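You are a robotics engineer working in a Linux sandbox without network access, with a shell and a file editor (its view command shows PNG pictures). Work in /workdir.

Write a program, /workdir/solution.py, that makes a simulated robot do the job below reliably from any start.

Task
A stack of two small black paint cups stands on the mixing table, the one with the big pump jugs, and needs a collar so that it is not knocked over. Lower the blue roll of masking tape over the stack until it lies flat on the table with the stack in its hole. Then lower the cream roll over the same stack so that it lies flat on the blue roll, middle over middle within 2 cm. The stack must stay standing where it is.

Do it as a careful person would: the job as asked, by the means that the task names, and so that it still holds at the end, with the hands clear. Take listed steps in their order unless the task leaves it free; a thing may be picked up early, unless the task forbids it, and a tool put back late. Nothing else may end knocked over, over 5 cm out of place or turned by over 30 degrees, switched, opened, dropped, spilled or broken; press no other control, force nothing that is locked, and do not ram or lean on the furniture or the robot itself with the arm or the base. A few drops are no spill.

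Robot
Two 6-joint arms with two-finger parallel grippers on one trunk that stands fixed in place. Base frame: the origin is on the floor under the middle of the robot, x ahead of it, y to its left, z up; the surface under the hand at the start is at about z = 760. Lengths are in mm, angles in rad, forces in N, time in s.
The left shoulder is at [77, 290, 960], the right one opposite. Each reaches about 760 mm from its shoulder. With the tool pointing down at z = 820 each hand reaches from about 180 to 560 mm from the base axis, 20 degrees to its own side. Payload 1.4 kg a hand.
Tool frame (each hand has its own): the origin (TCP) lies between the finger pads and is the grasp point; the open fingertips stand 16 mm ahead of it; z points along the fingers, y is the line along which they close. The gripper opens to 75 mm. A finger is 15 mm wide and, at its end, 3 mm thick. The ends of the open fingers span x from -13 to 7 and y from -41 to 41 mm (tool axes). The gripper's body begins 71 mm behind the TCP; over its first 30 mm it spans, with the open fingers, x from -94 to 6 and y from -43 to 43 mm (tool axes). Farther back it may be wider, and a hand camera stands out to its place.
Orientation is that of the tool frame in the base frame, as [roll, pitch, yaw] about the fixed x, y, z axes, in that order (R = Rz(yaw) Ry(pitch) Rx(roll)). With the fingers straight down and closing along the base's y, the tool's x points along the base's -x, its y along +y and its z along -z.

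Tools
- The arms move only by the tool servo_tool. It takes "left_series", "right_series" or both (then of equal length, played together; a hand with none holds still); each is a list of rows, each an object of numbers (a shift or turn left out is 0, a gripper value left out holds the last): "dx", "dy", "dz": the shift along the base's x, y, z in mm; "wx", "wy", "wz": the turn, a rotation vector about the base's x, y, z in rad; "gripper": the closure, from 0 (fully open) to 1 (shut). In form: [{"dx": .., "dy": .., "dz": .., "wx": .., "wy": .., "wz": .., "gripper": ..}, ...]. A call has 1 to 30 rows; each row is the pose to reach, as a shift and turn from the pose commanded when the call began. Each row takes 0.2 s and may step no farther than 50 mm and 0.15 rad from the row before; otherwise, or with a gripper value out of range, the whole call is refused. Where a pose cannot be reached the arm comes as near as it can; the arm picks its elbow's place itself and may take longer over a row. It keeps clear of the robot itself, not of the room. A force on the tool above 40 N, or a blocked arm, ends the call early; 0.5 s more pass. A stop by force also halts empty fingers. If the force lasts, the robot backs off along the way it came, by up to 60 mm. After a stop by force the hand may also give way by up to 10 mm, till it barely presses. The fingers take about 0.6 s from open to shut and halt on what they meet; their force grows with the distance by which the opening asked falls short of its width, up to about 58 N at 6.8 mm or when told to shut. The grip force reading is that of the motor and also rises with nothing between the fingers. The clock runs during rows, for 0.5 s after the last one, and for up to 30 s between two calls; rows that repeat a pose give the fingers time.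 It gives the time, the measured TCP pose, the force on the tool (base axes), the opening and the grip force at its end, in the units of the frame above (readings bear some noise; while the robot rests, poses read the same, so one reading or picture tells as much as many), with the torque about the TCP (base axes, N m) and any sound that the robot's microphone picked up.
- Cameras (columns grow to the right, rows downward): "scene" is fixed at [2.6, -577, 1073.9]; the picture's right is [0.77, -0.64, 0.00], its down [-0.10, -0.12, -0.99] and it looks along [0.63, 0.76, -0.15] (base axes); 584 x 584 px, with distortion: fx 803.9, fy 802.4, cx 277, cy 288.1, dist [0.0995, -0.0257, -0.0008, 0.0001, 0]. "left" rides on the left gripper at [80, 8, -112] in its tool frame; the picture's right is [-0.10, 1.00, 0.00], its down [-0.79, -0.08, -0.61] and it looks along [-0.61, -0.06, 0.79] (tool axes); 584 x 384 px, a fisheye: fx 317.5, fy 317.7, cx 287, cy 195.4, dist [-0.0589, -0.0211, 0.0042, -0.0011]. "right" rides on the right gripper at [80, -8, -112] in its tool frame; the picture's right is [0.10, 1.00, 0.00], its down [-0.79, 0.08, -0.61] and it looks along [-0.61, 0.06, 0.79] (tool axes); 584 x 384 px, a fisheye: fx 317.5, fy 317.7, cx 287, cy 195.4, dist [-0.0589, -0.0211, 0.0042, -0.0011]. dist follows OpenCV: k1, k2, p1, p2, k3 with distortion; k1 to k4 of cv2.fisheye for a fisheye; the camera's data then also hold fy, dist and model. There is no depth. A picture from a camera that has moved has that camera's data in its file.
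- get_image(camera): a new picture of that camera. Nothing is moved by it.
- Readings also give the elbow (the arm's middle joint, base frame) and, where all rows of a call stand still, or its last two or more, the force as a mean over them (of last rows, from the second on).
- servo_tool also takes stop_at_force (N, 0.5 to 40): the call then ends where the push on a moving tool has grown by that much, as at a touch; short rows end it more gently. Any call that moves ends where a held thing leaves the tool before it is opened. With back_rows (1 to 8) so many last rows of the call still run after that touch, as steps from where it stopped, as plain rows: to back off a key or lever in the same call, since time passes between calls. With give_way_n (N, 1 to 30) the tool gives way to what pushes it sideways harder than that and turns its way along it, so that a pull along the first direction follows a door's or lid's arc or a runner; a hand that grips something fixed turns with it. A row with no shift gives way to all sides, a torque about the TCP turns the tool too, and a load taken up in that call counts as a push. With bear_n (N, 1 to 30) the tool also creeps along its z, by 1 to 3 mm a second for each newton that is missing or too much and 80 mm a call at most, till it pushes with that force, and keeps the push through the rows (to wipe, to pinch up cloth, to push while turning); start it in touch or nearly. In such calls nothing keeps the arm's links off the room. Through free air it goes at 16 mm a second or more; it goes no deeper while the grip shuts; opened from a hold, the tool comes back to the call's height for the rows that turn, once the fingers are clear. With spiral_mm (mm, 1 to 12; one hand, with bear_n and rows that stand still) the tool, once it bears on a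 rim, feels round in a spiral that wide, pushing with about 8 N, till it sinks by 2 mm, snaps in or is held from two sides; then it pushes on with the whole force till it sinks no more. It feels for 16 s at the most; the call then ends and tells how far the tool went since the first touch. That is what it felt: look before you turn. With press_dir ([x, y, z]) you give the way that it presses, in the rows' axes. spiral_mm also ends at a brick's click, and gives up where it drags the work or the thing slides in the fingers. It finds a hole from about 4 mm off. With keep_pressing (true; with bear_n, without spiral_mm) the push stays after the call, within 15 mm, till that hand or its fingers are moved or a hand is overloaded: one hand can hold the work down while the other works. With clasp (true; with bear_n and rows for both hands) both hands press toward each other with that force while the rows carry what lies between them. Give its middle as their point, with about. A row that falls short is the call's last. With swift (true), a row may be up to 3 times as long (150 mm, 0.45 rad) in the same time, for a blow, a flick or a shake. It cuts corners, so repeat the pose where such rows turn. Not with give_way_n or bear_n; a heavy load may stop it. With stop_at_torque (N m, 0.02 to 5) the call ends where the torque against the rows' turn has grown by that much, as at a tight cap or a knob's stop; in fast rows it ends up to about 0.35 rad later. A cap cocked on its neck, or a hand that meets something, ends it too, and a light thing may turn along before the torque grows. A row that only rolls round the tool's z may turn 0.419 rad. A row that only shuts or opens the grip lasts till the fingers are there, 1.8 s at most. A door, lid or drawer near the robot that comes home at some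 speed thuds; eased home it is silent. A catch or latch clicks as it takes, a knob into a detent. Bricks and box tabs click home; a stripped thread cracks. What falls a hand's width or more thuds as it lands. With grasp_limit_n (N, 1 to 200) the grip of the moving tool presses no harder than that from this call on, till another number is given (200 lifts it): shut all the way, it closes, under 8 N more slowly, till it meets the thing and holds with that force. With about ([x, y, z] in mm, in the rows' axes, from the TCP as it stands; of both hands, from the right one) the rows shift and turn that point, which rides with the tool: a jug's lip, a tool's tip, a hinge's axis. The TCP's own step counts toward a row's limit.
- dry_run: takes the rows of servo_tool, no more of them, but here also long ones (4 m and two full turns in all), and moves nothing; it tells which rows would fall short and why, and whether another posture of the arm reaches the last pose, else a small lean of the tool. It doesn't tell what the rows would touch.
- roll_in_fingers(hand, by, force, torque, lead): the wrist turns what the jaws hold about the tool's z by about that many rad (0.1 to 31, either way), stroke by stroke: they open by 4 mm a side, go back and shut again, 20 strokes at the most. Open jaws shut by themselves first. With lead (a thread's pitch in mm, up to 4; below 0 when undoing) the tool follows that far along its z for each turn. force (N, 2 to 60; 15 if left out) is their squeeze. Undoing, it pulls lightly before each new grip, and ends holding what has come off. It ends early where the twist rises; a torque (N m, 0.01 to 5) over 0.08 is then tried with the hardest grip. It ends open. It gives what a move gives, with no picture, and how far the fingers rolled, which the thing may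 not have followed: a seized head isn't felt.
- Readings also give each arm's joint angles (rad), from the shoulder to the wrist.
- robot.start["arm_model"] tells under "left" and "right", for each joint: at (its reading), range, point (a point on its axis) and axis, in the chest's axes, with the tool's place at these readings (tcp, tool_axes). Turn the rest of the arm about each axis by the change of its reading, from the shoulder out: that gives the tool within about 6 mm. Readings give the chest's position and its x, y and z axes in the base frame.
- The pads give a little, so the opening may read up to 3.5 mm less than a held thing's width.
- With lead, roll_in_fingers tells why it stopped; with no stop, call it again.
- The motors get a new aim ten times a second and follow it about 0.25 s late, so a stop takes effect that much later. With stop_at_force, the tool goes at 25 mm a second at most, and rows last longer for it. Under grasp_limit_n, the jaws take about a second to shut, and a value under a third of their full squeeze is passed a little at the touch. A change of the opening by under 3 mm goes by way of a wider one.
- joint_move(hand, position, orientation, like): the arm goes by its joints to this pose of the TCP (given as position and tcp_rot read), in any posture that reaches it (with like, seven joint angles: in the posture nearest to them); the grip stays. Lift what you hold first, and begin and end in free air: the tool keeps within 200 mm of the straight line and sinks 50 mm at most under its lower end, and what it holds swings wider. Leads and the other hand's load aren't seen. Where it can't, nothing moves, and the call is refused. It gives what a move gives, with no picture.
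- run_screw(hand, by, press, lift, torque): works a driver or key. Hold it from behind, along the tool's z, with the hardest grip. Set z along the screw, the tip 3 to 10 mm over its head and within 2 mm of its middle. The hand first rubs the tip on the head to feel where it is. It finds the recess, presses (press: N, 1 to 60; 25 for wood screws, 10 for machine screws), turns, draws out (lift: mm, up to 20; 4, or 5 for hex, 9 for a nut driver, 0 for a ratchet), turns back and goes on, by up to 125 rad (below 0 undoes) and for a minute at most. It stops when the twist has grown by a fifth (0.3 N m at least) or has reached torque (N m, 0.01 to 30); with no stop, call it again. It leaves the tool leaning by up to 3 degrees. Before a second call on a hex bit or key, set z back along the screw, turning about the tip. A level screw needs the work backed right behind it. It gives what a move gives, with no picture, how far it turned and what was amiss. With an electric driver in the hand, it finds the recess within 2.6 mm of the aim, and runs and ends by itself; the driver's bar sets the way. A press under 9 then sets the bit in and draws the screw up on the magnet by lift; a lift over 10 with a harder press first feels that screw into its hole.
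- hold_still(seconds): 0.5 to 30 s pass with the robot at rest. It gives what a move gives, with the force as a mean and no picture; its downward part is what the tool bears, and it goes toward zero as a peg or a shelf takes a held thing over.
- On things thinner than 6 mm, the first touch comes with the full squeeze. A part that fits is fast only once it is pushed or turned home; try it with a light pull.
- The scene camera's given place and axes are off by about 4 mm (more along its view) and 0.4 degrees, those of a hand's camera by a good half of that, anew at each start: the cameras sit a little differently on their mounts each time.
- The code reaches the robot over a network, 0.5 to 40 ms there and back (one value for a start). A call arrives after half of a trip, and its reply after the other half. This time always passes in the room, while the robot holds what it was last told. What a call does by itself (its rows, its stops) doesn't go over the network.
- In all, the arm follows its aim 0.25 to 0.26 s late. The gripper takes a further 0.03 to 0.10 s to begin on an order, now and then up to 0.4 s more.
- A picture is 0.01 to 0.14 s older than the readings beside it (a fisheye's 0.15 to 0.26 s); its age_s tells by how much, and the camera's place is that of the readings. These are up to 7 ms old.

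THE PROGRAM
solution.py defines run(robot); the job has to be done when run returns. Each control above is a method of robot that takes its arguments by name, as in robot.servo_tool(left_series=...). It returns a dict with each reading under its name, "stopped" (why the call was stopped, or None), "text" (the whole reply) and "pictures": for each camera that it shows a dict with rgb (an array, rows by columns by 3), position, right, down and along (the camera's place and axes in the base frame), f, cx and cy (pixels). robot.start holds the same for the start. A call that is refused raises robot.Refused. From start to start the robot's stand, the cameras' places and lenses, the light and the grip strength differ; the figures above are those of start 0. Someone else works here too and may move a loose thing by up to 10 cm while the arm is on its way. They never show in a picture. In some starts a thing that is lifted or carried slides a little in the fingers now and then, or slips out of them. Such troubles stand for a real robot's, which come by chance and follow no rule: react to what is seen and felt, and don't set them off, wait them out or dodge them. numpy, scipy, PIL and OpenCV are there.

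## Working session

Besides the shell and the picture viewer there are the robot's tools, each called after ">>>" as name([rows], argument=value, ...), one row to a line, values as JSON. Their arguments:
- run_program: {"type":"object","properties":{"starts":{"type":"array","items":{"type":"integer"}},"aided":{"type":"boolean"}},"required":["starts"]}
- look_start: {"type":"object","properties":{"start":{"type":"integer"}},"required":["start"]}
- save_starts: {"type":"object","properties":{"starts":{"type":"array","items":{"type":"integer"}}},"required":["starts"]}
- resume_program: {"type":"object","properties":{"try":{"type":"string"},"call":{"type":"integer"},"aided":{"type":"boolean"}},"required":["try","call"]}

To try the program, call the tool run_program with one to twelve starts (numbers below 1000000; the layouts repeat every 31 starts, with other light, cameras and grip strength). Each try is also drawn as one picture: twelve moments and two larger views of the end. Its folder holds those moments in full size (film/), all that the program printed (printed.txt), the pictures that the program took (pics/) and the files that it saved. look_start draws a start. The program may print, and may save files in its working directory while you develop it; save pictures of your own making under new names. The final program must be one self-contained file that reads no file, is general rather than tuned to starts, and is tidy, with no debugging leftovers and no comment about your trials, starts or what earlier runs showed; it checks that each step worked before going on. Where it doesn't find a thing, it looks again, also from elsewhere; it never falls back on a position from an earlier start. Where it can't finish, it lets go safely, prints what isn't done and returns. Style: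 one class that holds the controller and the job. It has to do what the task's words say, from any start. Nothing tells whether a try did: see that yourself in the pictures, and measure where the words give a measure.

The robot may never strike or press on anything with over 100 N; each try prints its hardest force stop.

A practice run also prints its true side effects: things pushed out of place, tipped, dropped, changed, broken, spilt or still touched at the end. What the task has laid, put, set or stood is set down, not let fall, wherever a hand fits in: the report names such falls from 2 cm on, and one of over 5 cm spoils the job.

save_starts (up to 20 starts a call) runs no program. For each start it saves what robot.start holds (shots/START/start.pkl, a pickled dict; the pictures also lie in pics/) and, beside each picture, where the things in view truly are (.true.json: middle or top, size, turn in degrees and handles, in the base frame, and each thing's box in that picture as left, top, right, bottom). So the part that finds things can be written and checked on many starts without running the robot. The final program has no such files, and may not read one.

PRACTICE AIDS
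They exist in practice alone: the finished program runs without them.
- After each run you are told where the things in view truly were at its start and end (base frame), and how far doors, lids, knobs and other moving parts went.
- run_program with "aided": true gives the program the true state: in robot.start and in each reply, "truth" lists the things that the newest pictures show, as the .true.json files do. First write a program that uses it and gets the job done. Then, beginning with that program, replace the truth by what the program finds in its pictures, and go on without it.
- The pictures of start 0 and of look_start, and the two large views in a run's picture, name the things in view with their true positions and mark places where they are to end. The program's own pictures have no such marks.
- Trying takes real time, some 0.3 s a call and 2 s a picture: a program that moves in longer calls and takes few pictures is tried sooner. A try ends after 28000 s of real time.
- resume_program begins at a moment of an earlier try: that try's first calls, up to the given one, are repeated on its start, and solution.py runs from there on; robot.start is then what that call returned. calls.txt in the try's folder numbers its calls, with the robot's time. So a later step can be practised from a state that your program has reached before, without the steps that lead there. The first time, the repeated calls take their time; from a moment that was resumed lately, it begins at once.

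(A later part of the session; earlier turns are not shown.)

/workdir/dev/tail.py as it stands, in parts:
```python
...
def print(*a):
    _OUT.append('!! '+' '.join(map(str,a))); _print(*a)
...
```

```bash
cd /workdir; cat dev/part2.py; cat dev/tail.py; cat dev/build.sh
```

```text
# --------------------------------------------------------------------------------------- job

class CollarJob:
    """Finds the things, keeps track of them, and lays the two rolls round the stack."""

    def __init__(self, robot):
        self.robot = robot
        self.reading = robot.start
        self.arms = robot.start["arm_model"]
        self.aim = {hand: self.read_pose(hand) for hand in HANDS}
        self.parked = dict.fromkeys(HANDS, False)
        self.holder = {}
        # The filter holds a correction for each camera's carrier and a pose for each thing;
        # a held roll's pose is kept in the frame of its hand.
        names = HANDS + ("scene",) + THINGS
        self.slots = {name: slice(6 * index, 6 * index + 6) for index, name in enumerate(names)}
        self.covariance = np.zeros((6 * len(names), 6 * len(names)))
        self.poses = {}
        self.reset("scene", np.eye(4), [4, 4, 6], 0.4 * DEG)
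        for hand in HANDS:
            self.reset(hand, np.eye(4), [6, 6, 6], 3 * DEG)

    # ------------------------------------------------------------------------------- tracking

    def reset(self, name, pose, shift, turn):
        slot = self.slots[name]
        self.poses[name] = pose
        self.covariance[slot, :] = self.covariance[:, slot] = 0
        self.loosen(name, shift, turn)

    def loosen(self, name, shift, turn):
        slot = self.slots[name]
        self.covariance[slot, slot] += np.diag(np.r_[np.ones(3) * shift, np.ones(3) * turn] ** 2)

    def read_pose(self, hand):
        rotation = Rotation.from_euler("xyz", self.reading[f"{hand}_tcp_rot"]).as_matrix()
        return pose_of(self.reading[f"{hand}_position"], rotation)

    def opening(self, hand):
        return self.reading[f"{hand}_grip_width"]

    def tool(self, hand):
        """Where the hand truly is."""
        return self.read_pose(hand) @ self.poses[hand]

    def place(self, name, poses=None):
        """Where a thing truly is."""
        poses = poses or self.poses
        hand = self.holder.get(name)
        return self.read_pose(hand) @ poses[hand] @ poses[name] if hand else poses[name]

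    def camera(self, view, poses=None):
        return view.anchor @ (poses or self.poses)[view.name] @ view.mount

    def known(self, but=()):
        return [name for name in THINGS if name in self.poses and name not in but]

    def changed_poses(self, change):
        return {name: nudged(pose, change[self.slots[name]]) if change[self.slots[name]].any()
                else pose for name, pose in self.poses.items()}

    def mismatch(self, view, name, seen, change):
        """How the expected pose of a thing differs from a seen one, and the slopes of that."""
        def gap(values):
            poses = self.changed_poses(values)
            relative = inv(self.camera(view, poses) @ seen) @ self.place(name, poses)
            return np.r_[relative[:3, 3], -relative[1, 2], relative[0, 2]]

        now, slopes = gap(change), np.zeros((5, len(change)))
        for part in {view.name, name, self.holder.get(name, name)}:
            for index in range(len(change))[self.slots[part]]:
                slopes[:, index] = (gap(change + 1e-4 * np.eye(len(change))[index]) - now) / 1e-4
        return now, slopes

    def fuse(self, view, name, fit):
        """Take a fit into the filter, unless it lies too far from what was expected."""
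        ray = fit.pose[:3, :3].T @ fit.pose[:3, 3]
        across, depth_share, tilt = FIT_ERRORS[name]
        noise = fit.covariance + np.diag([(across + 0.001 * norm(ray)) ** 2] * 3 + [tilt ** 2] * 2)
        noise[:3, :3] += np.outer(ray, ray) * depth_share ** 2
        change = np.zeros(len(self.covariance))
        for _ in range(3):
            gap, slopes = self.mismatch(view, name, fit.pose, change)
            surprise = slopes @ change - gap
            weight = inv(slopes @ self.covariance @ slopes.T + noise)
            gain = self.covariance @ slopes.T @ weight
            change = gain @ surprise
        if surprise @ weight @ surprise > 30:
            return False
        self.poses = self.changed_poses(change)
        self.covariance -= gain @ slopes @ self.covariance
        self.covariance = (self.covariance + self.covariance.T) / 2
        return True

    def adopt(self, view, name, fit):
        """Start a thing's track afresh from a fit."""
        pose = self.camera(view) @ fit.pose
        if name in self.holder:
            self.reset(name, inv(self.tool(self.holder[name])) @ pose, 10, 10 * DEG)
        elif name in ROLLS and slant(pose) > 9 * DEG:
            self.reset(name, pose, [60, 60, 15], 10 * DEG)
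        else:
            z, spread, tilt = (TABLE_Z + 12, 12, 1.0) if name in ROLLS else (TABLE_Z, 1, 0.2)
            self.reset(name, pose_of([*pose[:2, 3], z]), [60, 60, spread], tilt * DEG)
        if self.fuse(view, name, fit):
            return True
        del self.poses[name]
        return False

    # -------------------------------------------------------------------------------- looking

    def take_view(self, camera):
        picture = self.robot.get_image(camera=camera)["pictures"][camera]
        view = (make_view(picture) if camera == "scene"
                else make_view(picture, self.read_pose(camera), self.opening(camera)))
        view.name = camera
        return view

    def occluders(self, view, name):
        to_camera = inv(self.camera(view))
        return {other: to_camera @ self.place(other) for other in self.known(but=[name])}

    def follow(self, view, name):
        """Fit a known thing where it is expected."""
        guess = inv(self.camera(view)) @ self.place(name)
        slopes = self.mismatch(view, name, guess, np.zeros(len(self.covariance)))[1]
        spread = np.sqrt(np.diag(slopes @ self.covariance @ slopes.T))
        doubt = 2 * spread + [1.5, 1.5, 1.5, 1 * DEG, 1 * DEG]
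        doubt[:2] = doubt[:2].max()
        fit = fit_thing(view, name, guess, self.occluders(view, name), doubt)
        return fit if fit and fit.support > LEAST_SUPPORT[name] - 0.07 else None

    def search(self, view, name):
        """Fit a thing wherever in the work area the picture suggests it."""
        camera, others = self.camera(view), self.occluders(view, name)
        heights = TABLE_Z + np.array([-12, 10, 32] if name in ROLLS else [-15, 0, 15])
        doubt = np.array([10, 10, 8, 4 * DEG, 4 * DEG])
        fits = [fit_thing(view, name, inv(camera) @ pose_of(place), others, doubt)
                for place in likely_places(view, camera, name, WORK_AREA, heights, 5)]
        fits = [fit for fit in fits if fit and fit.support > LEAST_SUPPORT[name] and fit.share > 0.4]
        return max(fits, key=lambda fit: fit.support, default=None)

    def look(self, camera, wanted=()):
        """Take a picture and return the things seen in it; wanted ones are also searched for."""
        view, seen = self.take_view(camera), set()
        for name in self.known():
            self.loosen(name, *((0.5, 0.5 * DEG) if name in self.holder else (0.1, 0.02 * DEG)))
        for name in sorted(self.known(), key=lambda name: name not in self.holder):
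            fit = self.follow(view, name)
            if fit and (self.fuse(view, name, fit)
                        or name in self.holder and self.adopt(view, name, fit)):
                seen.add(name)
        for name in wanted:
            fit = name not in seen and name not in self.holder and self.search(view, name)
            if fit and (name in self.poses and self.fuse(view, name, fit)
                        or self.adopt(view, name, fit)):
                seen.add(name)
        return seen

    def survey(self, wanted):
        """Look for things with all cameras, then from other places, till all are seen."""
        missing = set(wanted)
        for camera in ("scene",) + HANDS:
            missing -= self.look(camera, [name for name in THINGS if name in missing])
        return not missing - {"pot"}

    # --------------------------------------------------------------------------------- moving

    def servo(self, moves, opening=None, pace=22.0):
        """Shift and turn the aims of the hands smoothly; False where that was cut short."""
        count = max(max(norm(move[:3]) / pace, norm(move[3:]) / 0.06) for move in moves.values())
        count = int(np.clip(np.ceil(count), 2, 28))
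        shares = np.r_[(1 - np.cos(np.pi * np.arange(1, count + 1) / count)) / 2, 1]
        extra = {} if opening is None else {"gripper": 1 - opening / 75}
        keys = ("dx", "dy", "dz", "wx", "wy", "wz")
        series = {f"{hand}_series": [dict(zip(keys, map(float, share * move)), **extra)
                                     for share in shares] for hand, move in moves.items()}
        before = {hand: self.read_pose(hand) for hand in HANDS}
        self.reading = self.robot.servo_tool(**series)
        done = not self.reading["stopped"] and "out of reach" not in self.reading["text"]
        for hand, move in moves.items():
            turn = Rotation.from_rotvec(move[3:]).as_matrix()
            aim = pose_of(self.aim[hand][:3, 3] + move[:3], turn @ self.aim[hand][:3, :3])
            self.aim[hand] = aim if done else self.read_pose(hand)
            self.parked[hand] = False
            went = difference(before[hand], self.read_pose(hand))
            way, swing = norm(went[:3]), norm(went[3:])
            self.loosen(hand, min(0.4 + 0.02 * way + 3 * swing, 5),
                        min(0.12 + 0.004 * way + 1.5 * swing, 1.5) * DEG)
        return done

    def travel(self, hand, target, opening=None, pace=22.0):
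        """Aim the hand at a true pose; friction leaves it a few mm off."""
        move = difference(self.aim[hand], target @ inv(self.poses[hand]))
        return self.servo({hand: move}, opening, pace)

    def settle(self, hand, target):
        """Bring the hand to a true pose near by, pushing on till the readings agree."""
        for turn in range(4):
            gap = difference(self.tool(hand), target)
            if turn and norm(gap[:2]) < 1.0 and norm(gap[3:]) < 0.8 * DEG:
                break
            gap[3:] *= 0.7
            if turn:
                gap[2] = max(gap[2], 0)
            if not self.servo({hand: gap}, pace=5.0):
                return False
        return True

    def set_opening(self, hand, opening):
        rows = [{"gripper": 1 - opening / 75}] * 4
        self.reading = self.robot.servo_tool(**{f"{hand}_series": rows})

    def rise(self, hand, height, pace=12.0):
        """Go straight up till the TCP is at that height."""
        tool = self.tool(hand)
        return tool[2, 3] > height or self.travel(hand, shifted(tool, (height - tool[2, 3]) * UP),
                                                  pace=pace)

    def park(self, hands):
        """Take empty hands to their own sides, from where they overlook the table."""
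        moves = {}
        for hand in hands:
            if not self.parked[hand]:
                self.rise(hand, TABLE_Z + 130)
                side = 1 if hand == "left" else -1
                target = pose_of([280, side * 300, TABLE_Z + 180],
                                 tool_axes(-side * 35 * DEG, 30 * DEG))
                moves[hand] = difference(self.aim[hand], target)
        if moves:
            self.servo(moves, GRIP_OPENING)
            self.parked.update(dict.fromkeys(moves, True))

    # ------------------------------------------------------------------------------- planning

    def bearing(self, hand, pose):
        """The direction from the arm's first joint to a pose."""
        x, y = pose[:2, 3] - self.arms[hand]["point"][0][:2]
        return np.arctan2(y, x)

    def reach_left(self, hand, tool):
        """How much farther the arm could stretch with the hand at a true pose."""
        base, shoulder, _, elbow, wrist = np.array(self.arms[hand]["point"][:5])
        tool = shifted(tool @ inv(self.poses[hand]), -np.array(self.reading["chest position"]))
        centre = transform(tool, np.array([-44.0, 0.0, -166.5]))
        outward = unit(centre[:2] - base[:2])
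        span = np.array([norm(centre[:2] - base[:2]) - norm(shoulder[:2] - base[:2]),
                         centre[2] - shoulder[2]])
        span -= 74 * unit(np.array([tool[:2, 2] @ outward, tool[2, 2]]))
        return norm(elbow - shoulder) + norm(wrist - elbow) - norm(span)

    def clearance(self, tool, but):
        """The least gap between a hand at a true pose and the table or the things on it."""
        centres, radii = transform(tool, HAND_BALLS[:, :3]), HAND_BALLS[:, 3]
        gaps = [centres[HAND_BALLS[:, 2] < 0, 2] - radii[HAND_BALLS[:, 2] < 0] - TABLE_Z]
        for name in self.known(but):
            place, (radius, height) = self.place(name)[:3, 3], BULK[name]
            beside = norm(centres[:, :2] - place[:2], axis=1) - radius
            gaps.append(np.maximum(beside, centres[:, 2] - place[2] - height) - radii)
        return np.concatenate(gaps).min()

    def rate(self, hand, roll_pose, swing, side, lean, but, lift):
        """A way to hold a roll at a pose, with its cost in reach, room and comfort."""
        heading = self.bearing(hand, roll_pose) + swing
        tool = grip_pose(roll_pose, heading, side, lean)
        reach = min(self.reach_left(hand, shifted(tool, height * UP)) for height in (0, lift))
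        room = self.clearance(tool, but)
        cost = (max(40 - reach, 0) ** 2 / 200 + max(22 - room, 0) ** 2 / 30
                + (swing / (25 * DEG)) ** 2 + ((lean - 30 * DEG) / (6 * DEG)) ** 2)
        return SimpleNamespace(hand=hand, heading=heading, side=side, lean=lean,
                               cost=cost if reach > 4 and room > 2 else np.inf)

    def plan_placing(self, roll, grip):
        options = [self.rate(grip.hand, self.seat(roll), swing * DEG, grip.side, grip.lean,
                             ROLLS + ("stack",), 75) for swing in range(-40, 41, 10)]
        return min(options, key=lambda option: option.cost)

    def plan_grip(self, roll):
        """The best hand, side, heading and lean for taking a roll to the stack."""
        options = []
        for hand, side, lean in itertools.product(HANDS, (1, -1), np.arange(24, 46, 3) * DEG):
            grip = min((self.rate(hand, self.place(roll), swing * DEG, side, lean, [roll], 55)
                        for swing in range(-60, 61, 10)), key=lambda option: option.cost)
            if np.isfinite(grip.cost):
                grip.cost += self.plan_placing(roll, grip).cost / 2
                options.append(grip)
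        return min((grip for grip in options if np.isfinite(grip.cost)),
                   key=lambda grip: grip.cost, default=None)

    def seat(self, roll):
        """The pose in which a roll lies at its height, centred on the stack."""
        return pose_of(self.place("stack")[:3, 3] + ROLLS.index(roll) * ROLL_HEIGHT * UP)

    def carrying_pose(self, roll, grip, position):
        """The true tool pose that holds the roll level at a position."""
        held = self.poses[roll]
        axes = tool_axes(grip.heading, grip.lean)
        axes = Rotation.align_vectors([UP], [axes @ held[:3, 2]])[0].as_matrix() @ axes
        return pose_of(position - axes @ held[:3, 3], axes)

    # ------------------------------------------------------------------------------- handling

    def holding(self, hand):
        return 10 < self.opening(hand) < 28

    def pick(self, roll):
        """Take a roll by its wall; returns the grip, or None."""
        grip = self.plan_grip(roll)
        if not grip:
            print(f"No hand can reach the {roll} roll where it lies.")
            return None
        hand, planned = grip.hand, self.place(roll)
        self.park([other for other in HANDS if other != hand])

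        def goal():
            return grip_pose(self.place(roll), grip.heading, grip.side, grip.lean)

        def still_there():
            return roll in self.look(hand, [roll]) and apart(self.place(roll), planned) < 25

        for offset in ([-70, 0, 100], [0, 0, 45]):
            target = shifted(goal(), level_axes(grip.heading) @ offset)
            if not self.travel(hand, target, GRIP_OPENING) or not still_there():
                return None
        for _ in range(10):
            gap = difference(self.tool(hand), goal())
            lined_up = norm(gap[:2]) < 4
            if lined_up and abs(gap[2]) < 1.5:
                break
            left = max(-gap[2] - (22 if lined_up else 5), 0)
            if not self.settle(hand, shifted(goal(), left * UP)) or not still_there():
                return None
        else:
            return None
        self.set_opening(hand, 0)
        if not self.holding(hand):
            return None
        self.reset(roll, inv(self.tool(hand)) @ self.place(roll), 3, 3 * DEG)
        self.holder[roll] = hand
        return grip

    def let_go(self, roll):
        """Ease the fingers off a roll and draw them straight up out of it."""
        hand = self.holder[roll]
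        pose = self.place(roll)
        del self.holder[roll]
        self.reset(roll, pose, 4, 3 * DEG)
        self.set_opening(hand, self.opening(hand) + 5)
        self.look(hand)
        for _ in range(3):
            self.settle(hand, shifted(self.tool(hand), 14 * UP))
        self.rise(hand, TABLE_Z + 120)

    def lay_over_stack(self, roll, grip):
        """Carry the held roll to the stack and lower it to its seat."""
        hand = grip.hand
        carry_z = TABLE_Z + STACK_HEIGHT + CARRY_GAP
        self.rise(hand, self.tool(hand)[2, 3] + carry_z - self.place(roll)[2, 3])
        if not self.holding(hand) or roll not in self.look(hand):
            return False
        grip = self.plan_placing(roll, grip)
        outward = grip.side * level_axes(grip.heading)[:, 1]

        def goal(aside=0.0, height=0.0):
            position = self.seat(roll)[:3, 3] + (FINGER_ROOM[roll] + aside) * outward
            return self.carrying_pose(roll, grip, position + height * UP)

        hover = carry_z - self.seat(roll)[2, 3]
        for aside in (85, 45, 0):
            if not self.travel(hand, goal(aside, hover), pace=15.0) or not self.holding(hand):
                return False
            self.look(hand, ["stack"] if aside else [])
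        for _ in range(20):
            gap = difference(self.tool(hand), goal())
            if -gap[2] < 1.0:
                return True
            step = 12 if norm(gap[:2]) < 2.5 else 0
            if not self.settle(hand, goal(height=max(-gap[2] - step, -1))):
                return False
            self.look(hand)
        return False

    def run(self):
        self.park(HANDS)
        if not self.survey(THINGS):
            print("Not done: things not found.")
            return
        for roll in ROLLS:
            for _ in range(3):
                grip = self.pick(roll)
                if grip:
                    break
                for hand in HANDS:
                    self.rise(hand, TABLE_Z + 130)
                print("pick failed")
            else:
                return
            if not self.lay_over_stack(roll, grip):
                print("lay failed")
                return
            self.let_go(roll)
            self.travel(grip.hand, shifted(self.tool(grip.hand), level_axes(grip.heading) @ [-40, 0, 20]))
            self.look(grip.hand, [roll])
        self.park(HANDS)


def run(robot):
    CollarJob(robot).run()


# ===== development logging (not part of the final program) =====
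import pickle as _pk, traceback as _tb
_LOG=[]; _FITS=[]; _OUT=[]
_print=print
def print(*a):
    _OUT.append('!! '+' '.join(map(str,a))); _print(*a)
def _f(v,n=1): return '['+' '.join(f'{x:.{n}f}' for x in v)+']'
class _Proxy:
    def __init__(s,r): s._r=r; s.start=r.start; s.Refused=r.Refused; s.n=0; s.last=None; _LOG.append(dict(kind='start',reply={k:v for k,v in r.start.items() if k!='pictures'}))
    def __getattr__(s,name):
        fn=getattr(s._r,name)
        def call(**kw):
            rep=fn(**kw); s.n+=1; s.last=rep
            _LOG.append(dict(kind=name,n=s.n,kw=kw,reply=rep))
            if name!='get_image':
                for h in HANDS:
                    if h+'_series' in kw:
                        row=kw[h+'_series'][-1]
                        _OUT.append(f"{s.n:3d} t{rep['t']} {h[0]} d{_f([row.get(k,0) for k in('dx','dy','dz')])} -> {rep[h+'_position']} w{rep[h+'_grip_width']} F{_f(rep[h+'_wrist_force'],0)} {rep['stopped'] or ''}"+''.join(' | '+l for l in rep['text'].split('\n') if 'reach' in l or 'sound' in l or 'heard' in l))
            return rep
        return call
_fit0=fit_thing
def fit_thing(view,name,guess,others,doubt):
    f=_fit0(view,name,guess,others,doubt)
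    _FITS.append(dict(name=name,guess=guess,others=others,doubt=doubt,fit=None if f is None else dict(vars(f))))
    return f
class _Dbg(CollarJob):
    def take_view(s,c):
        s._v=super().take_view(c); s._e=_LOG[-1]; s._e.update(camera=c,anchor=s._v.anchor,opening=s._v.opening); return s._v
    def look(s,camera,*a,**k):
        _FITS.clear(); seen=super().look(camera,*a,**k)
        e=s._e; e.update(fits=list(_FITS),seen=seen,places={n:s.place(n) for n in s.known()},cam=s.camera(s._v),tools={h:s.tool(h) for h in HANDS},holder=dict(s.holder),poses=dict(s.poses))
        txt=[]
        for n in s.known():
            fs=[f['fit'] for f in _FITS if f['name']==n and f['fit']]
            b=max(fs,key=lambda f:f['support']) if fs else None
            if n=='pot' and n not in seen: continue
            txt.append(f"{n[0].upper() if n in seen else n[0]}{'*' if n in s.holder else ''}{_f(s.place(n)[:3,3]) if n!='pot' else ''}"+(f"{slant(s.place(n))/DEG:.1f}d" if n in ROLLS else '')+(f"({b['support']:.2f}/{b['share']:.2f})" if b else ''))
        _OUT.append(f"{e['n']:3d} LOOK {camera} "+' '.join(txt))
        return seen
    def plan_grip(s,*a,**k):
        g=super().plan_grip(*a,**k)
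        if g: _OUT.append(f"PLAN {a[0]} {g.hand} side {g.side} head {g.heading/DEG:.0f} lean {g.lean/DEG:.0f} cost {g.cost:.1f}")
        return g
def run(robot):
    try: _Dbg(_Proxy(robot)).run()
    except Exception: print(_tb.format_exc())
    finally:
        _pk.dump(_LOG,open('log.pkl','wb')); open('trace.txt','w').write('\n'.join(_OUT)+'\n')
#!/bin/bash
cd /workdir; cat dev/part1.py dev/part2.py > dev/job.py
if [ "$1" = final ]; then cp dev/job.py solution.py; else cat dev/job.py dev/tail.py > solution.py; fi
python3 -c "import ast;ast.parse(open('solution.py').read())"
```

```bash
cd /workdir; cat runs/006_start2/trace.txt; cat runs/006_start2/printed.txt | tail -30; ls runs/006_start2
```

```text
  1 t3.6 l d[-20.2 155.1 -70.0] -> [280.2, 299.8, 941.9] w46.2 F[1 -1 2] 
  1 t3.6 r d[-34.7 -186.9 -25.6] -> [280.1, -299.0, 940.3] w46.0 F[2 1 1] 
  2 LOOK scene B[532.4 -3.2 775.3]0.3d(0.87/1.00) C[566.1 115.1 777.7]0.1d(0.86/1.00) P(0.58/1.00)
  3 LOOK left B[538.5 -9.1 777.4]0.4d(0.78/0.47) C[569.1 110.4 778.0]0.1d(0.83/0.85) S[390.3 -105.8 759.9](0.99/1.00)
  4 LOOK right B[541.9 -10.3 774.2]0.3d(0.85/0.68) C[571.3 110.7 775.5]0.0d(0.93/0.22) S[388.1 -99.2 759.9](0.88/0.86) P(0.91/0.61)
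PLAN blue right side 1 head 31 lean 30 cost 0.1
  5 t14.0 r d[180.2 293.2 -45.5] -> [459.9, -8.2, 897.3] w46.0 F[-4 -4 -1] 
  6 LOOK right B[540.7 -8.5 775.4]0.1d(0.94/0.98) C[569.1 112.3 776.8]0.2d(0.80/0.72) s[389.2 -100.6 759.8] P(0.62/0.54)
  7 t15.8 r d[49.6 42.7 -40.8] -> [510.9, 35.9, 856.4] w46.0 F[-6 -6 -1] 
  8 LOOK right B[540.7 -8.7 775.5]0.2d(0.90/0.89) C[569.5 111.5 776.7]0.2d(0.77/0.77) s[389.1 -100.6 759.9] P(0.59/0.22)
  9 t17.8 r d[-1.1 -2.0 -22.0] -> [510.4, 35.5, 840.4] w46.0 F[-0 0 2] 
 10 t18.9 r d[-0.5 -1.6 0.0] -> [508.4, 34.0, 836.5] w46.0 F[1 1 -0] 
 11 t20.0 r d[1.5 -0.1 0.0] -> [508.7, 33.6, 836.3] w46.0 F[-2 -2 1] 
 12 t21.1 r d[1.2 0.3 0.0] -> [509.2, 33.9, 836.5] w46.0 F[-5 -3 -0] 
 13 LOOK right B[540.6 -8.7 775.4]0.3d(0.89/0.94) C[569.5 111.4 776.5]0.2d(0.78/0.65) s[389.1 -100.7 759.8] P(0.56/0.20)
 14 t23.1 r d[1.0 -0.4 -22.0] -> [512.9, 34.5, 817.6] w46.0 F[-2 -1 2] 
 15 t24.2 r d[-2.7 -1.1 0.0] -> [510.6, 33.2, 813.5] w46.0 F[1 1 1] 
 16 LOOK right B[540.5 -8.5 775.5]0.3d(0.81/0.88) C[569.3 111.6 776.6]0.2d(0.77/0.52) s[389.0 -100.5 759.9] P(0.48/0.17)
 17 t25.7 r d[-1.1 1.4 -2.6] -> [510.2, 33.4, 812.2] w46.0 F[0 1 0] 
 18 t26.8 r d[-0.7 1.2 0.0] -> [509.5, 34.1, 812.2] w46.0 F[-0 -1 -0] 
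 19 LOOK right B[540.2 -8.5 775.5]0.4d(0.80/0.88) C[569.0 111.5 776.5]0.2d(0.73/0.50) s[388.7 -100.6 759.9]
 20 t28.6 r d[0.0 0.0 0.0] -> [509.4, 34.4, 812.2] w18.2 F[-0 -1 1] 
 21 t30.3 r d[2.0 1.0 57.7] -> [505.8, 30.7, 849.5] w18.2 F[0 -0 -4] 
 22 LOOK right B*[534.6 -16.8 812.2]1.7d(0.81/0.85) C[569.2 111.6 776.5]0.2d(0.75/0.55) s[388.9 -100.4 759.9] P(0.78/0.27)
 23 t34.1 r d[-196.9 -11.6 0.7] -> [310.8, 20.4, 859.5] w18.3 F[3 4 -1] 
 24 LOOK right B*[341.4 -31.7 825.2]1.8d(0.77/0.85) c[569.6 111.3 776.8]0.2d(0.54/0.35) S[388.8 -99.0 759.8](0.87/0.55) P(0.72/0.83)
 25 t35.8 r d[19.4 -28.3 -2.5] -> [328.4, -5.8, 857.9] w18.2 F[2 4 -2] 
 26 LOOK right B*[356.6 -53.2 824.6]1.4d(0.74/0.85) C[569.6 111.5 777.0]0.3d(0.68/0.30) S[389.4 -97.7 759.8](0.69/0.56) P(0.49/0.97)
 27 t37.6 r d[26.7 -41.6 -1.2] -> [355.5, -48.1, 855.5] w18.2 F[2 4 -1] 
 28 LOOK right B*[380.1 -93.5 821.5]0.9d(0.75/0.85) C[568.8 111.4 777.2]0.3d(0.76/0.25) S[389.1 -98.4 759.6](0.71/0.37) P(0.56/0.76)
 29 t39.0 r d[6.0 -1.5 0.0] -> [358.4, -50.4, 855.6] w18.2 F[0 1 -2] 
 30 t40.2 r d[3.1 0.8 0.0] -> [362.8, -49.9, 856.9] w18.2 F[-0 0 -1] 
 31 t41.3 r d[-1.4 0.2 0.0] -> [363.2, -49.4, 857.1] w18.2 F[2 1 -2] 
 32 t42.4 r d[-1.8 -0.3 0.0] -> [361.8, -50.0, 856.2] w18.2 F[1 2 -2] 
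 33 LOOK right B*[387.4 -94.8 821.9]0.3d(0.75/0.85) C[568.8 111.3 777.2]0.3d(0.81/0.25) s[389.1 -98.4 759.6](0.47/0.45) P(0.51/0.70)
 34 t44.1 r d[-0.5 0.3 -12.0] -> [362.7, -48.3, 850.3] w18.2 F[-3 -3 -0] 
 35 t45.2 r d[-1.5 -1.4 0.0] -> [359.3, -50.2, 849.0] w18.2 F[-1 -1 -1] 
 36 t46.4 r d[2.0 0.6 0.0] -> [360.0, -51.3, 848.0] w18.2 F[-2 -3 -0] 
 37 t47.5 r d[1.3 1.7 0.0] -> [361.2, -49.1, 848.1] w18.2 F[-2 -4 -1] 
 38 LOOK right B*[386.6 -94.9 814.2]0.2d(0.77/0.86) C[568.7 111.3 777.4]0.3d(0.83/0.26) S[389.1 -98.4 759.5](0.72/0.37) P(0.56/0.68)
 39 t49.2 r d[0.3 0.5 -12.0] -> [363.9, -46.3, 839.2] w18.2 F[-1 -1 1] 
 40 t50.3 r d[-2.4 -2.3 0.0] -> [361.7, -49.2, 835.9] w18.2 F[1 2 0] 
 41 LOOK right B*[387.6 -95.1 802.1]0.5d(0.77/0.80) C[568.6 111.2 777.3]0.3d(0.74/0.25) S[388.8 -98.6 759.5](0.81/0.40) P(0.72/0.66)
 42 t51.9 r d[-1.2 0.5 -12.0] -> [361.9, -48.8, 826.2] w18.2 F[2 1 0] 
 43 t53.0 r d[-1.5 0.1 0.0] -> [360.9, -48.7, 825.5] w18.2 F[1 -0 0] 
 44 LOOK right B*[387.1 -95.6 791.8]0.2d(0.76/0.76) C[568.4 111.1 777.5]0.3d(0.68/0.26) S[388.7 -98.5 759.5](0.68/0.37) P(0.74/0.64)
 45 t54.7 r d[-0.7 1.0 -12.0] -> [358.8, -47.3, 815.7] w18.2 F[2 -0 1] 
 46 t55.8 r d[1.3 -0.4 0.0] -> [358.7, -48.2, 813.9] w18.2 F[-1 -2 -0] 
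 47 t56.9 r d[1.5 0.5 0.0] -> [358.5, -49.0, 811.6] w18.2 F[-2 -3 -0] 
 48 t58.0 r d[1.7 1.3 1.8] -> [360.7, -47.8, 813.5] w18.2 F[-2 -3 -0] 
 49 LOOK right B*[384.7 -95.2 779.6]0.0d(0.75/0.78) c[568.4 111.3 777.9]0.3d S[388.9 -98.3 759.4](0.83/0.55) P(0.72/0.70)
 50 t59.6 r d[1.5 0.6 -12.0] -> [362.3, -47.4, 802.9] w18.2 F[-2 -2 1] 
 51 LOOK right B*[385.6 -94.8 768.7]0.2d(0.84/0.58) c[568.4 111.5 778.2]0.3d S[389.1 -98.0 759.4](0.68/0.60) P(0.70/0.78)
 52 t61.2 r d[1.0 0.5 -10.3] -> [364.9, -43.0, 795.5] w18.2 F[-0 1 1] 
 53 t62.3 r d[-1.7 -4.0 0.0] -> [365.6, -44.3, 795.1] w18.2 F[2 1 0] 
 54 t63.5 r d[-2.4 -2.7 0.0] -> [365.4, -44.6, 795.3] w18.2 F[4 4 -2] 
 55 t64.6 r d[-2.2 -2.4 0.0] -> [363.0, -48.2, 795.1] w18.2 F[-3 -2 1] 
 56 LOOK right B*[386.1 -95.6 760.3]0.7d(0.80/0.61) c[568.2 111.5 778.4]0.3d S[389.0 -97.9 759.4](0.60/0.61) P(0.68/0.76)
 57 t66.0 r d[1.0 1.9 -2.0] -> [362.3, -48.3, 795.0] w18.3 F[-2 -1 1] 
 58 t67.1 r d[1.8 2.0 0.0] -> [362.8, -48.0, 795.0] w18.3 F[-4 -2 4] 
 59 t68.2 r d[1.4 1.8 0.0] -> [365.2, -45.8, 795.0] w18.3 F[-3 -3 1] 
 60 t69.3 r d[-1.0 -0.4 0.0] -> [365.3, -45.7, 795.0] w18.3 F[-1 -1 2] 
 61 LOOK right B*[386.5 -93.6 760.7]0.2d(0.82/0.59) c[568.1 111.6 778.5]0.3d S[389.1 -97.8 759.3](0.65/0.63) P(0.67/0.72)
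 62 t70.7 r d[0.1 -0.5 -2.3] -> [366.3, -45.4, 794.7] w18.3 F[-1 1 3] 
 63 t71.8 r d[-0.9 -0.8 0.0] -> [366.0, -44.6, 794.8] w18.3 F[1 1 2] 
 64 t73.0 r d[-0.6 -1.6 0.0] -> [366.8, -45.6, 794.6] w18.2 F[-2 -0 1] 
 65 t74.1 r d[-1.4 -0.6 0.0] -> [366.7, -45.5, 794.7] w18.2 F[1 2 1] 
 66 LOOK right B*[386.8 -92.2 760.4]0.4d(0.82/0.59) c[568.0 111.7 778.7]0.3d S[389.1 -97.7 759.3](0.57/0.64) P(0.73/0.71)
 67 t75.5 r d[0.2 -1.5 -2.2] -> [366.6, -45.5, 794.5] w18.2 F[-1 -0 3] 
 68 t76.6 r d[0.3 -1.5 0.0] -> [366.8, -45.7, 794.5] w18.2 F[-0 0 2] 
 69 t77.7 r d[0.1 -1.3 0.0] -> [367.0, -46.4, 794.8] w18.2 F[-2 -2 2] 
 70 LOOK right B*[385.5 -91.8 760.9]0.4d(0.82/0.59) c[567.9 111.8 778.8]0.4d S[389.1 -97.5 759.3](0.63/0.63) P(0.73/0.70)
 71 t79.2 r d[1.3 -1.6 -2.9] -> [367.3, -46.9, 794.6] w18.2 F[-3 1 3] 
 72 t80.3 r d[1.0 -1.1 0.0] -> [367.4, -46.9, 794.6] w18.3 F[-3 -2 3] 
 73 t81.4 r d[0.9 -1.1 0.0] -> [368.7, -48.5, 794.6] w18.3 F[-2 1 3] 
 74 LOOK right B*[386.8 -92.7 761.6]0.2d(0.82/0.59) c[567.8 111.8 778.9]0.4d S[389.1 -97.5 759.3](0.67/0.60) P(0.72/0.71)
 75 t82.8 r d[0.1 -0.9 -3.3] -> [369.1, -48.7, 794.2] w18.2 F[-3 -1 5] 
 76 LOOK right B*[387.7 -92.3 761.7]0.2d(0.82/0.59) c[567.7 111.8 778.8]0.4d S[389.0 -97.5 759.3](0.72/0.61) P(0.74/0.70)
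 77 t84.2 r d[-0.8 -1.2 -3.4] -> [370.8, -48.8, 794.0] w18.2 F[-5 -1 7] 
 78 t85.3 r d[-2.5 -1.2 0.0] -> [370.6, -48.7, 794.1] w18.2 F[-2 -1 7] 
 79 t86.5 r d[-2.3 -1.3 0.0] -> [370.4, -48.6, 794.1] w18.2 F[-1 0 6] 
 80 t87.6 r d[-2.2 -1.4 0.0] -> [370.3, -48.2, 794.0] w18.2 F[1 1 5] 
 81 LOOK right B*[389.3 -91.4 761.4]0.5d(0.84/0.58) c[567.7 111.8 778.7]0.4d S[389.0 -97.5 759.3](0.69/0.59) P(0.67/0.71)
 82 t89.0 r d[-2.5 -2.1 0.0] -> [370.3, -48.4, 794.2] w18.2 F[2 2 5] 
 83 t90.1 r d[-2.5 -1.9 0.0] -> [369.8, -48.5, 794.3] w18.2 F[2 3 4] 
 84 t91.2 r d[-2.1 -1.8 0.0] -> [369.3, -49.6, 794.3] w18.2 F[3 4 2] 
 85 t92.3 r d[-1.5 -0.7 0.0] -> [368.6, -50.0, 794.0] w18.2 F[1 1 3] 
 86 LOOK right B*[387.9 -93.5 761.9]0.4d(0.81/0.60) c[567.7 111.8 778.6]0.4d S[389.0 -97.6 759.3](0.73/0.58) P(0.68/0.73)
 87 t93.7 r d[-1.2 -0.4 -3.3] -> [368.4, -49.8, 793.8] w18.2 F[1 2 5] 
 88 t94.8 r d[-1.0 -0.6 0.0] -> [368.5, -50.3, 793.8] w18.2 F[1 2 5] 
 89 t95.9 r d[-1.1 -0.1 0.0] -> [368.4, -50.2, 793.8] w18.2 F[1 2 4] 
 90 LOOK right B*[388.4 -93.6 761.6]0.4d(0.84/0.58) c[567.7 111.8 778.5]0.4d S[388.9 -97.6 759.3](0.67/0.59) P(0.68/0.72)
 91 t97.2 r d[-1.8 -0.3 -3.2] -> [368.2, -50.1, 793.6] w18.2 F[1 1 6] 
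 92 t98.3 r d[-1.6 -0.3 0.0] -> [367.9, -50.2, 793.7] w18.2 F[2 2 6] 
 93 t99.5 r d[-1.3 -0.2 0.0] -> [367.0, -50.3, 793.7] w18.2 F[1 1 5] 
 94 LOOK right B*[387.4 -94.0 761.5]0.3d(0.83/0.60) c[567.6 111.7 778.4]0.4d S[388.8 -97.7 759.3](0.69/0.62) P(0.73/0.73)
 95 t100.8 r d[-0.8 0.1 -3.1] -> [366.7, -50.0, 793.4] w18.2 F[0 -1 7] 
 96 LOOK right B*[387.4 -93.9 761.3]0.3d(0.83/0.60) c[567.5 111.7 778.4]0.4d S[388.8 -97.7 759.3](0.67/0.62) P(0.70/0.73)
 97 t102.1 r d[-0.9 -0.0 -2.8] -> [367.2, -50.6, 793.2] w18.2 F[-0 1 9] 
 98 t103.2 r d[-1.4 0.6 0.0] -> [366.7, -49.8, 793.1] w18.2 F[0 0 8] 
 99 LOOK right B*[387.7 -93.9 761.0]0.2d(0.83/0.60) c[567.5 111.7 778.3]0.4d S[388.7 -97.8 759.3](0.62/0.61) P(0.70/0.73)
100 t104.7 r d[-1.3 -0.1 -2.5] -> [366.0, -48.9, 792.9] w18.2 F[-0 -1 12] 
101 t105.8 r d[-0.6 -1.0 0.0] -> [366.2, -49.3, 793.0] w18.2 F[0 1 12] 
102 LOOK right B*[387.7 -93.8 761.0]0.2d(0.82/0.59) c[567.4 111.6 778.3]0.4d S[388.7 -97.8 759.3](0.64/0.61) P(0.70/0.73)
103 t107.1 r d[-1.3 -0.2 -2.6] -> [366.1, -49.2, 792.8] w18.2 F[0 0 13] 
104 t108.2 r d[-1.2 -0.3 0.0] -> [365.8, -49.0, 792.8] w18.2 F[1 0 12] 
105 t109.3 r d[-0.9 -0.5 0.0] -> [365.8, -49.0, 792.9] w18.2 F[0 0 12] 
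106 t110.5 r d[-0.9 -0.5 0.0] -> [366.0, -49.4, 792.8] w18.2 F[-0 1 12] 
107 LOOK right B*[388.2 -93.8 760.9]0.3d(0.82/0.60) c[567.4 111.7 778.2]0.4d S[388.7 -97.8 759.3](0.62/0.61) P(0.69/0.75)
!! lay failed
lay failed
calls.txt
film
film.png
log.pkl
pics
printed.txt
solution.py
trace.txt
```

```bash
cd /workdir; cat dev/kin.py; python3 - <<'E'
import pickle,numpy as np
L=pickle.load(open('runs/006_start2/log.pkl','rb'))
s=L[0]['reply']; print(s['arm_model']['right']); print(L[5]['reply']['text']); print(L[5]['reply'].keys())
E
```

```text
import pickle,numpy as np
from scipy.spatial.transform import Rotation as Rot
from scipy.optimize import least_squares
def fk(m,q,chest=np.array([0,0,960.])):
    R=np.array(m['tool_axes']).T; p=np.array(m['tcp'],float)
    for i in range(6,-1,-1):
        a=np.array(m['axis'][i]); 
        if not a.any(): continue
        D=Rot.from_rotvec(a/np.linalg.norm(a)*(q[i]-m['at'][i])).as_matrix()
        c=np.array(m['point'][i]); p=c+D@(p-c); R=D@R
    return p+chest,R
def tool(head,tilt):
    return Rot.from_euler('ZY',[np.radians(head),-np.radians(tilt)]).as_matrix()@np.diag([-1.,1,-1])
def ik(m,p,R):
    idx=[0,1,3,4,5,6]; rg=np.array(m['range'])[idx]
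    def f(x):
        q=np.zeros(7); q[idx]=x; pp,RR=fk(m,q)
        return np.r_[pp-p,200*Rot.from_matrix(RR@R.T).as_rotvec()]
    r=least_squares(f,np.array(m['at'])[idx],bounds=(rg[:,0],rg[:,1]))
    return r.x,np.linalg.norm(r.fun)
if __name__=='__main__':
    np.set_printoptions(precision=2,suppress=True)
    m=pickle.load(open('shots/0/start.pkl','rb'))['arm_model']
    for name,c,z in (('blue far',(590,-10),801),('blue',(540,-60),801),('cream far',(620,110),801),('stack',(390,-150),785),('stack',(440,-100),785),('stack hi',(390,-150),900),('blue+70',(660,-10),801)):
        for tilt in (15,25,35):
            for off in (0,-20):
                az=np.degrees(np.arctan2(c[1]-300,c[0]-60))
                h=az+off
                p=np.array([c[0]-47*np.sin(np.radians(h)),c[1]+47*np.cos(np.radians(h)),z])
                q,e=ik(m['left'],p,tool(h,tilt))
                print(name,tilt,off,round(h),q,round(e,1))
{'at': [0.56147, 0.30369, 0.0, 1.52961, 1.30289, 1.57551, 0.5599], 'range': [[-2.58309, 3.01942], [-1.53589, 2.05949], [0.0, 0.0], [0.03491, 3.05433], [-1.53589, 1.53589], [0.03491, 3.10669], [-2.05949, 2.05949]], 'point': [[60.0, -300.0, -40.9], [76.9, -289.3, 0.0], [76.9, -289.3, 0.0], [143.7, -247.3, 251.9], [357.2, -113.0, 246.3], [391.0, -91.8, 172.5], [357.8, -112.9, 137.0]], 'axis': [[0.0, 0.0, 1.0], [-0.5325, 0.8464, 0.0], [0.0, 0.0, 0.0], [-0.5325, 0.8464, 0.0], [-0.5325, 0.8464, 0.0], [-0.8464, -0.5325, -0.0054], [0.0071, -0.0011, -1.0]], 'slides': [False, False, False, False, False, False, False], 'tcp': [314.7, -113.1, 5.7], 'tool_axes': [[-1.0, -0.0015, -0.0071], [-0.0015, 1.0, -0.0011], [0.0071, -0.0011, -1.0]]}
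t: 14.0
left_position: [280.1, 300.2, 941.6]
left_tcp_rot: [3.141, 0.518, 2.533]
left_wrist_force: [2.0, 0.1, 0.5]
left_moment: [0.01, 0.04, 0.04]
left_grip_width: 46.2
left_gripper_force: 0.0
left_joint angles: [-0.138, -0.447, 0.0, 2.346, 0.848, 1.227, -0.679]
left_elbow: [-30.4, 285.9, 1199.5]
right_position: [459.9, -8.2, 897.3]
right_tcp_rot: [-3.117, 0.56, -2.625]
right_wrist_force: [-4.3, -3.7, -0.9]
right_moment: [0.05, -0.03, 0.06]
right_grip_width: 46.0
right_gripper_force: 0.1
right_joint angles: [0.653, 0.56, 0.0, 1.487, 0.541, 1.667, 0.115]
right_elbow: [186.2, -201.6, 1181.1]
right joints allow a turn about the tool's z of: [1.92, -2.269]
chest position: [-0.0, -0.1, 960.1]
chest axes: [[1.0, 0.0, 0.0], [0.0, 1.0, 0.0], [0.0, 0.0, 1.0]]
dict_keys(['stopped', 'text', 't', 'left_position', 'left_tcp_rot', 'left_wrist_force', 'left_moment', 'left_grip_width', 'left_gripper_force', 'left_joint angles', 'left_elbow', 'right_position', 'right_tcp_rot', 'right_wrist_force', 'right_moment', 'right_grip_width', 'right_gripper_force', 'right_joint angles', 'right_elbow', "right joints allow a turn about the tool's z of", 'chest position', 'chest axes', 'truth', 'pictures'])
```

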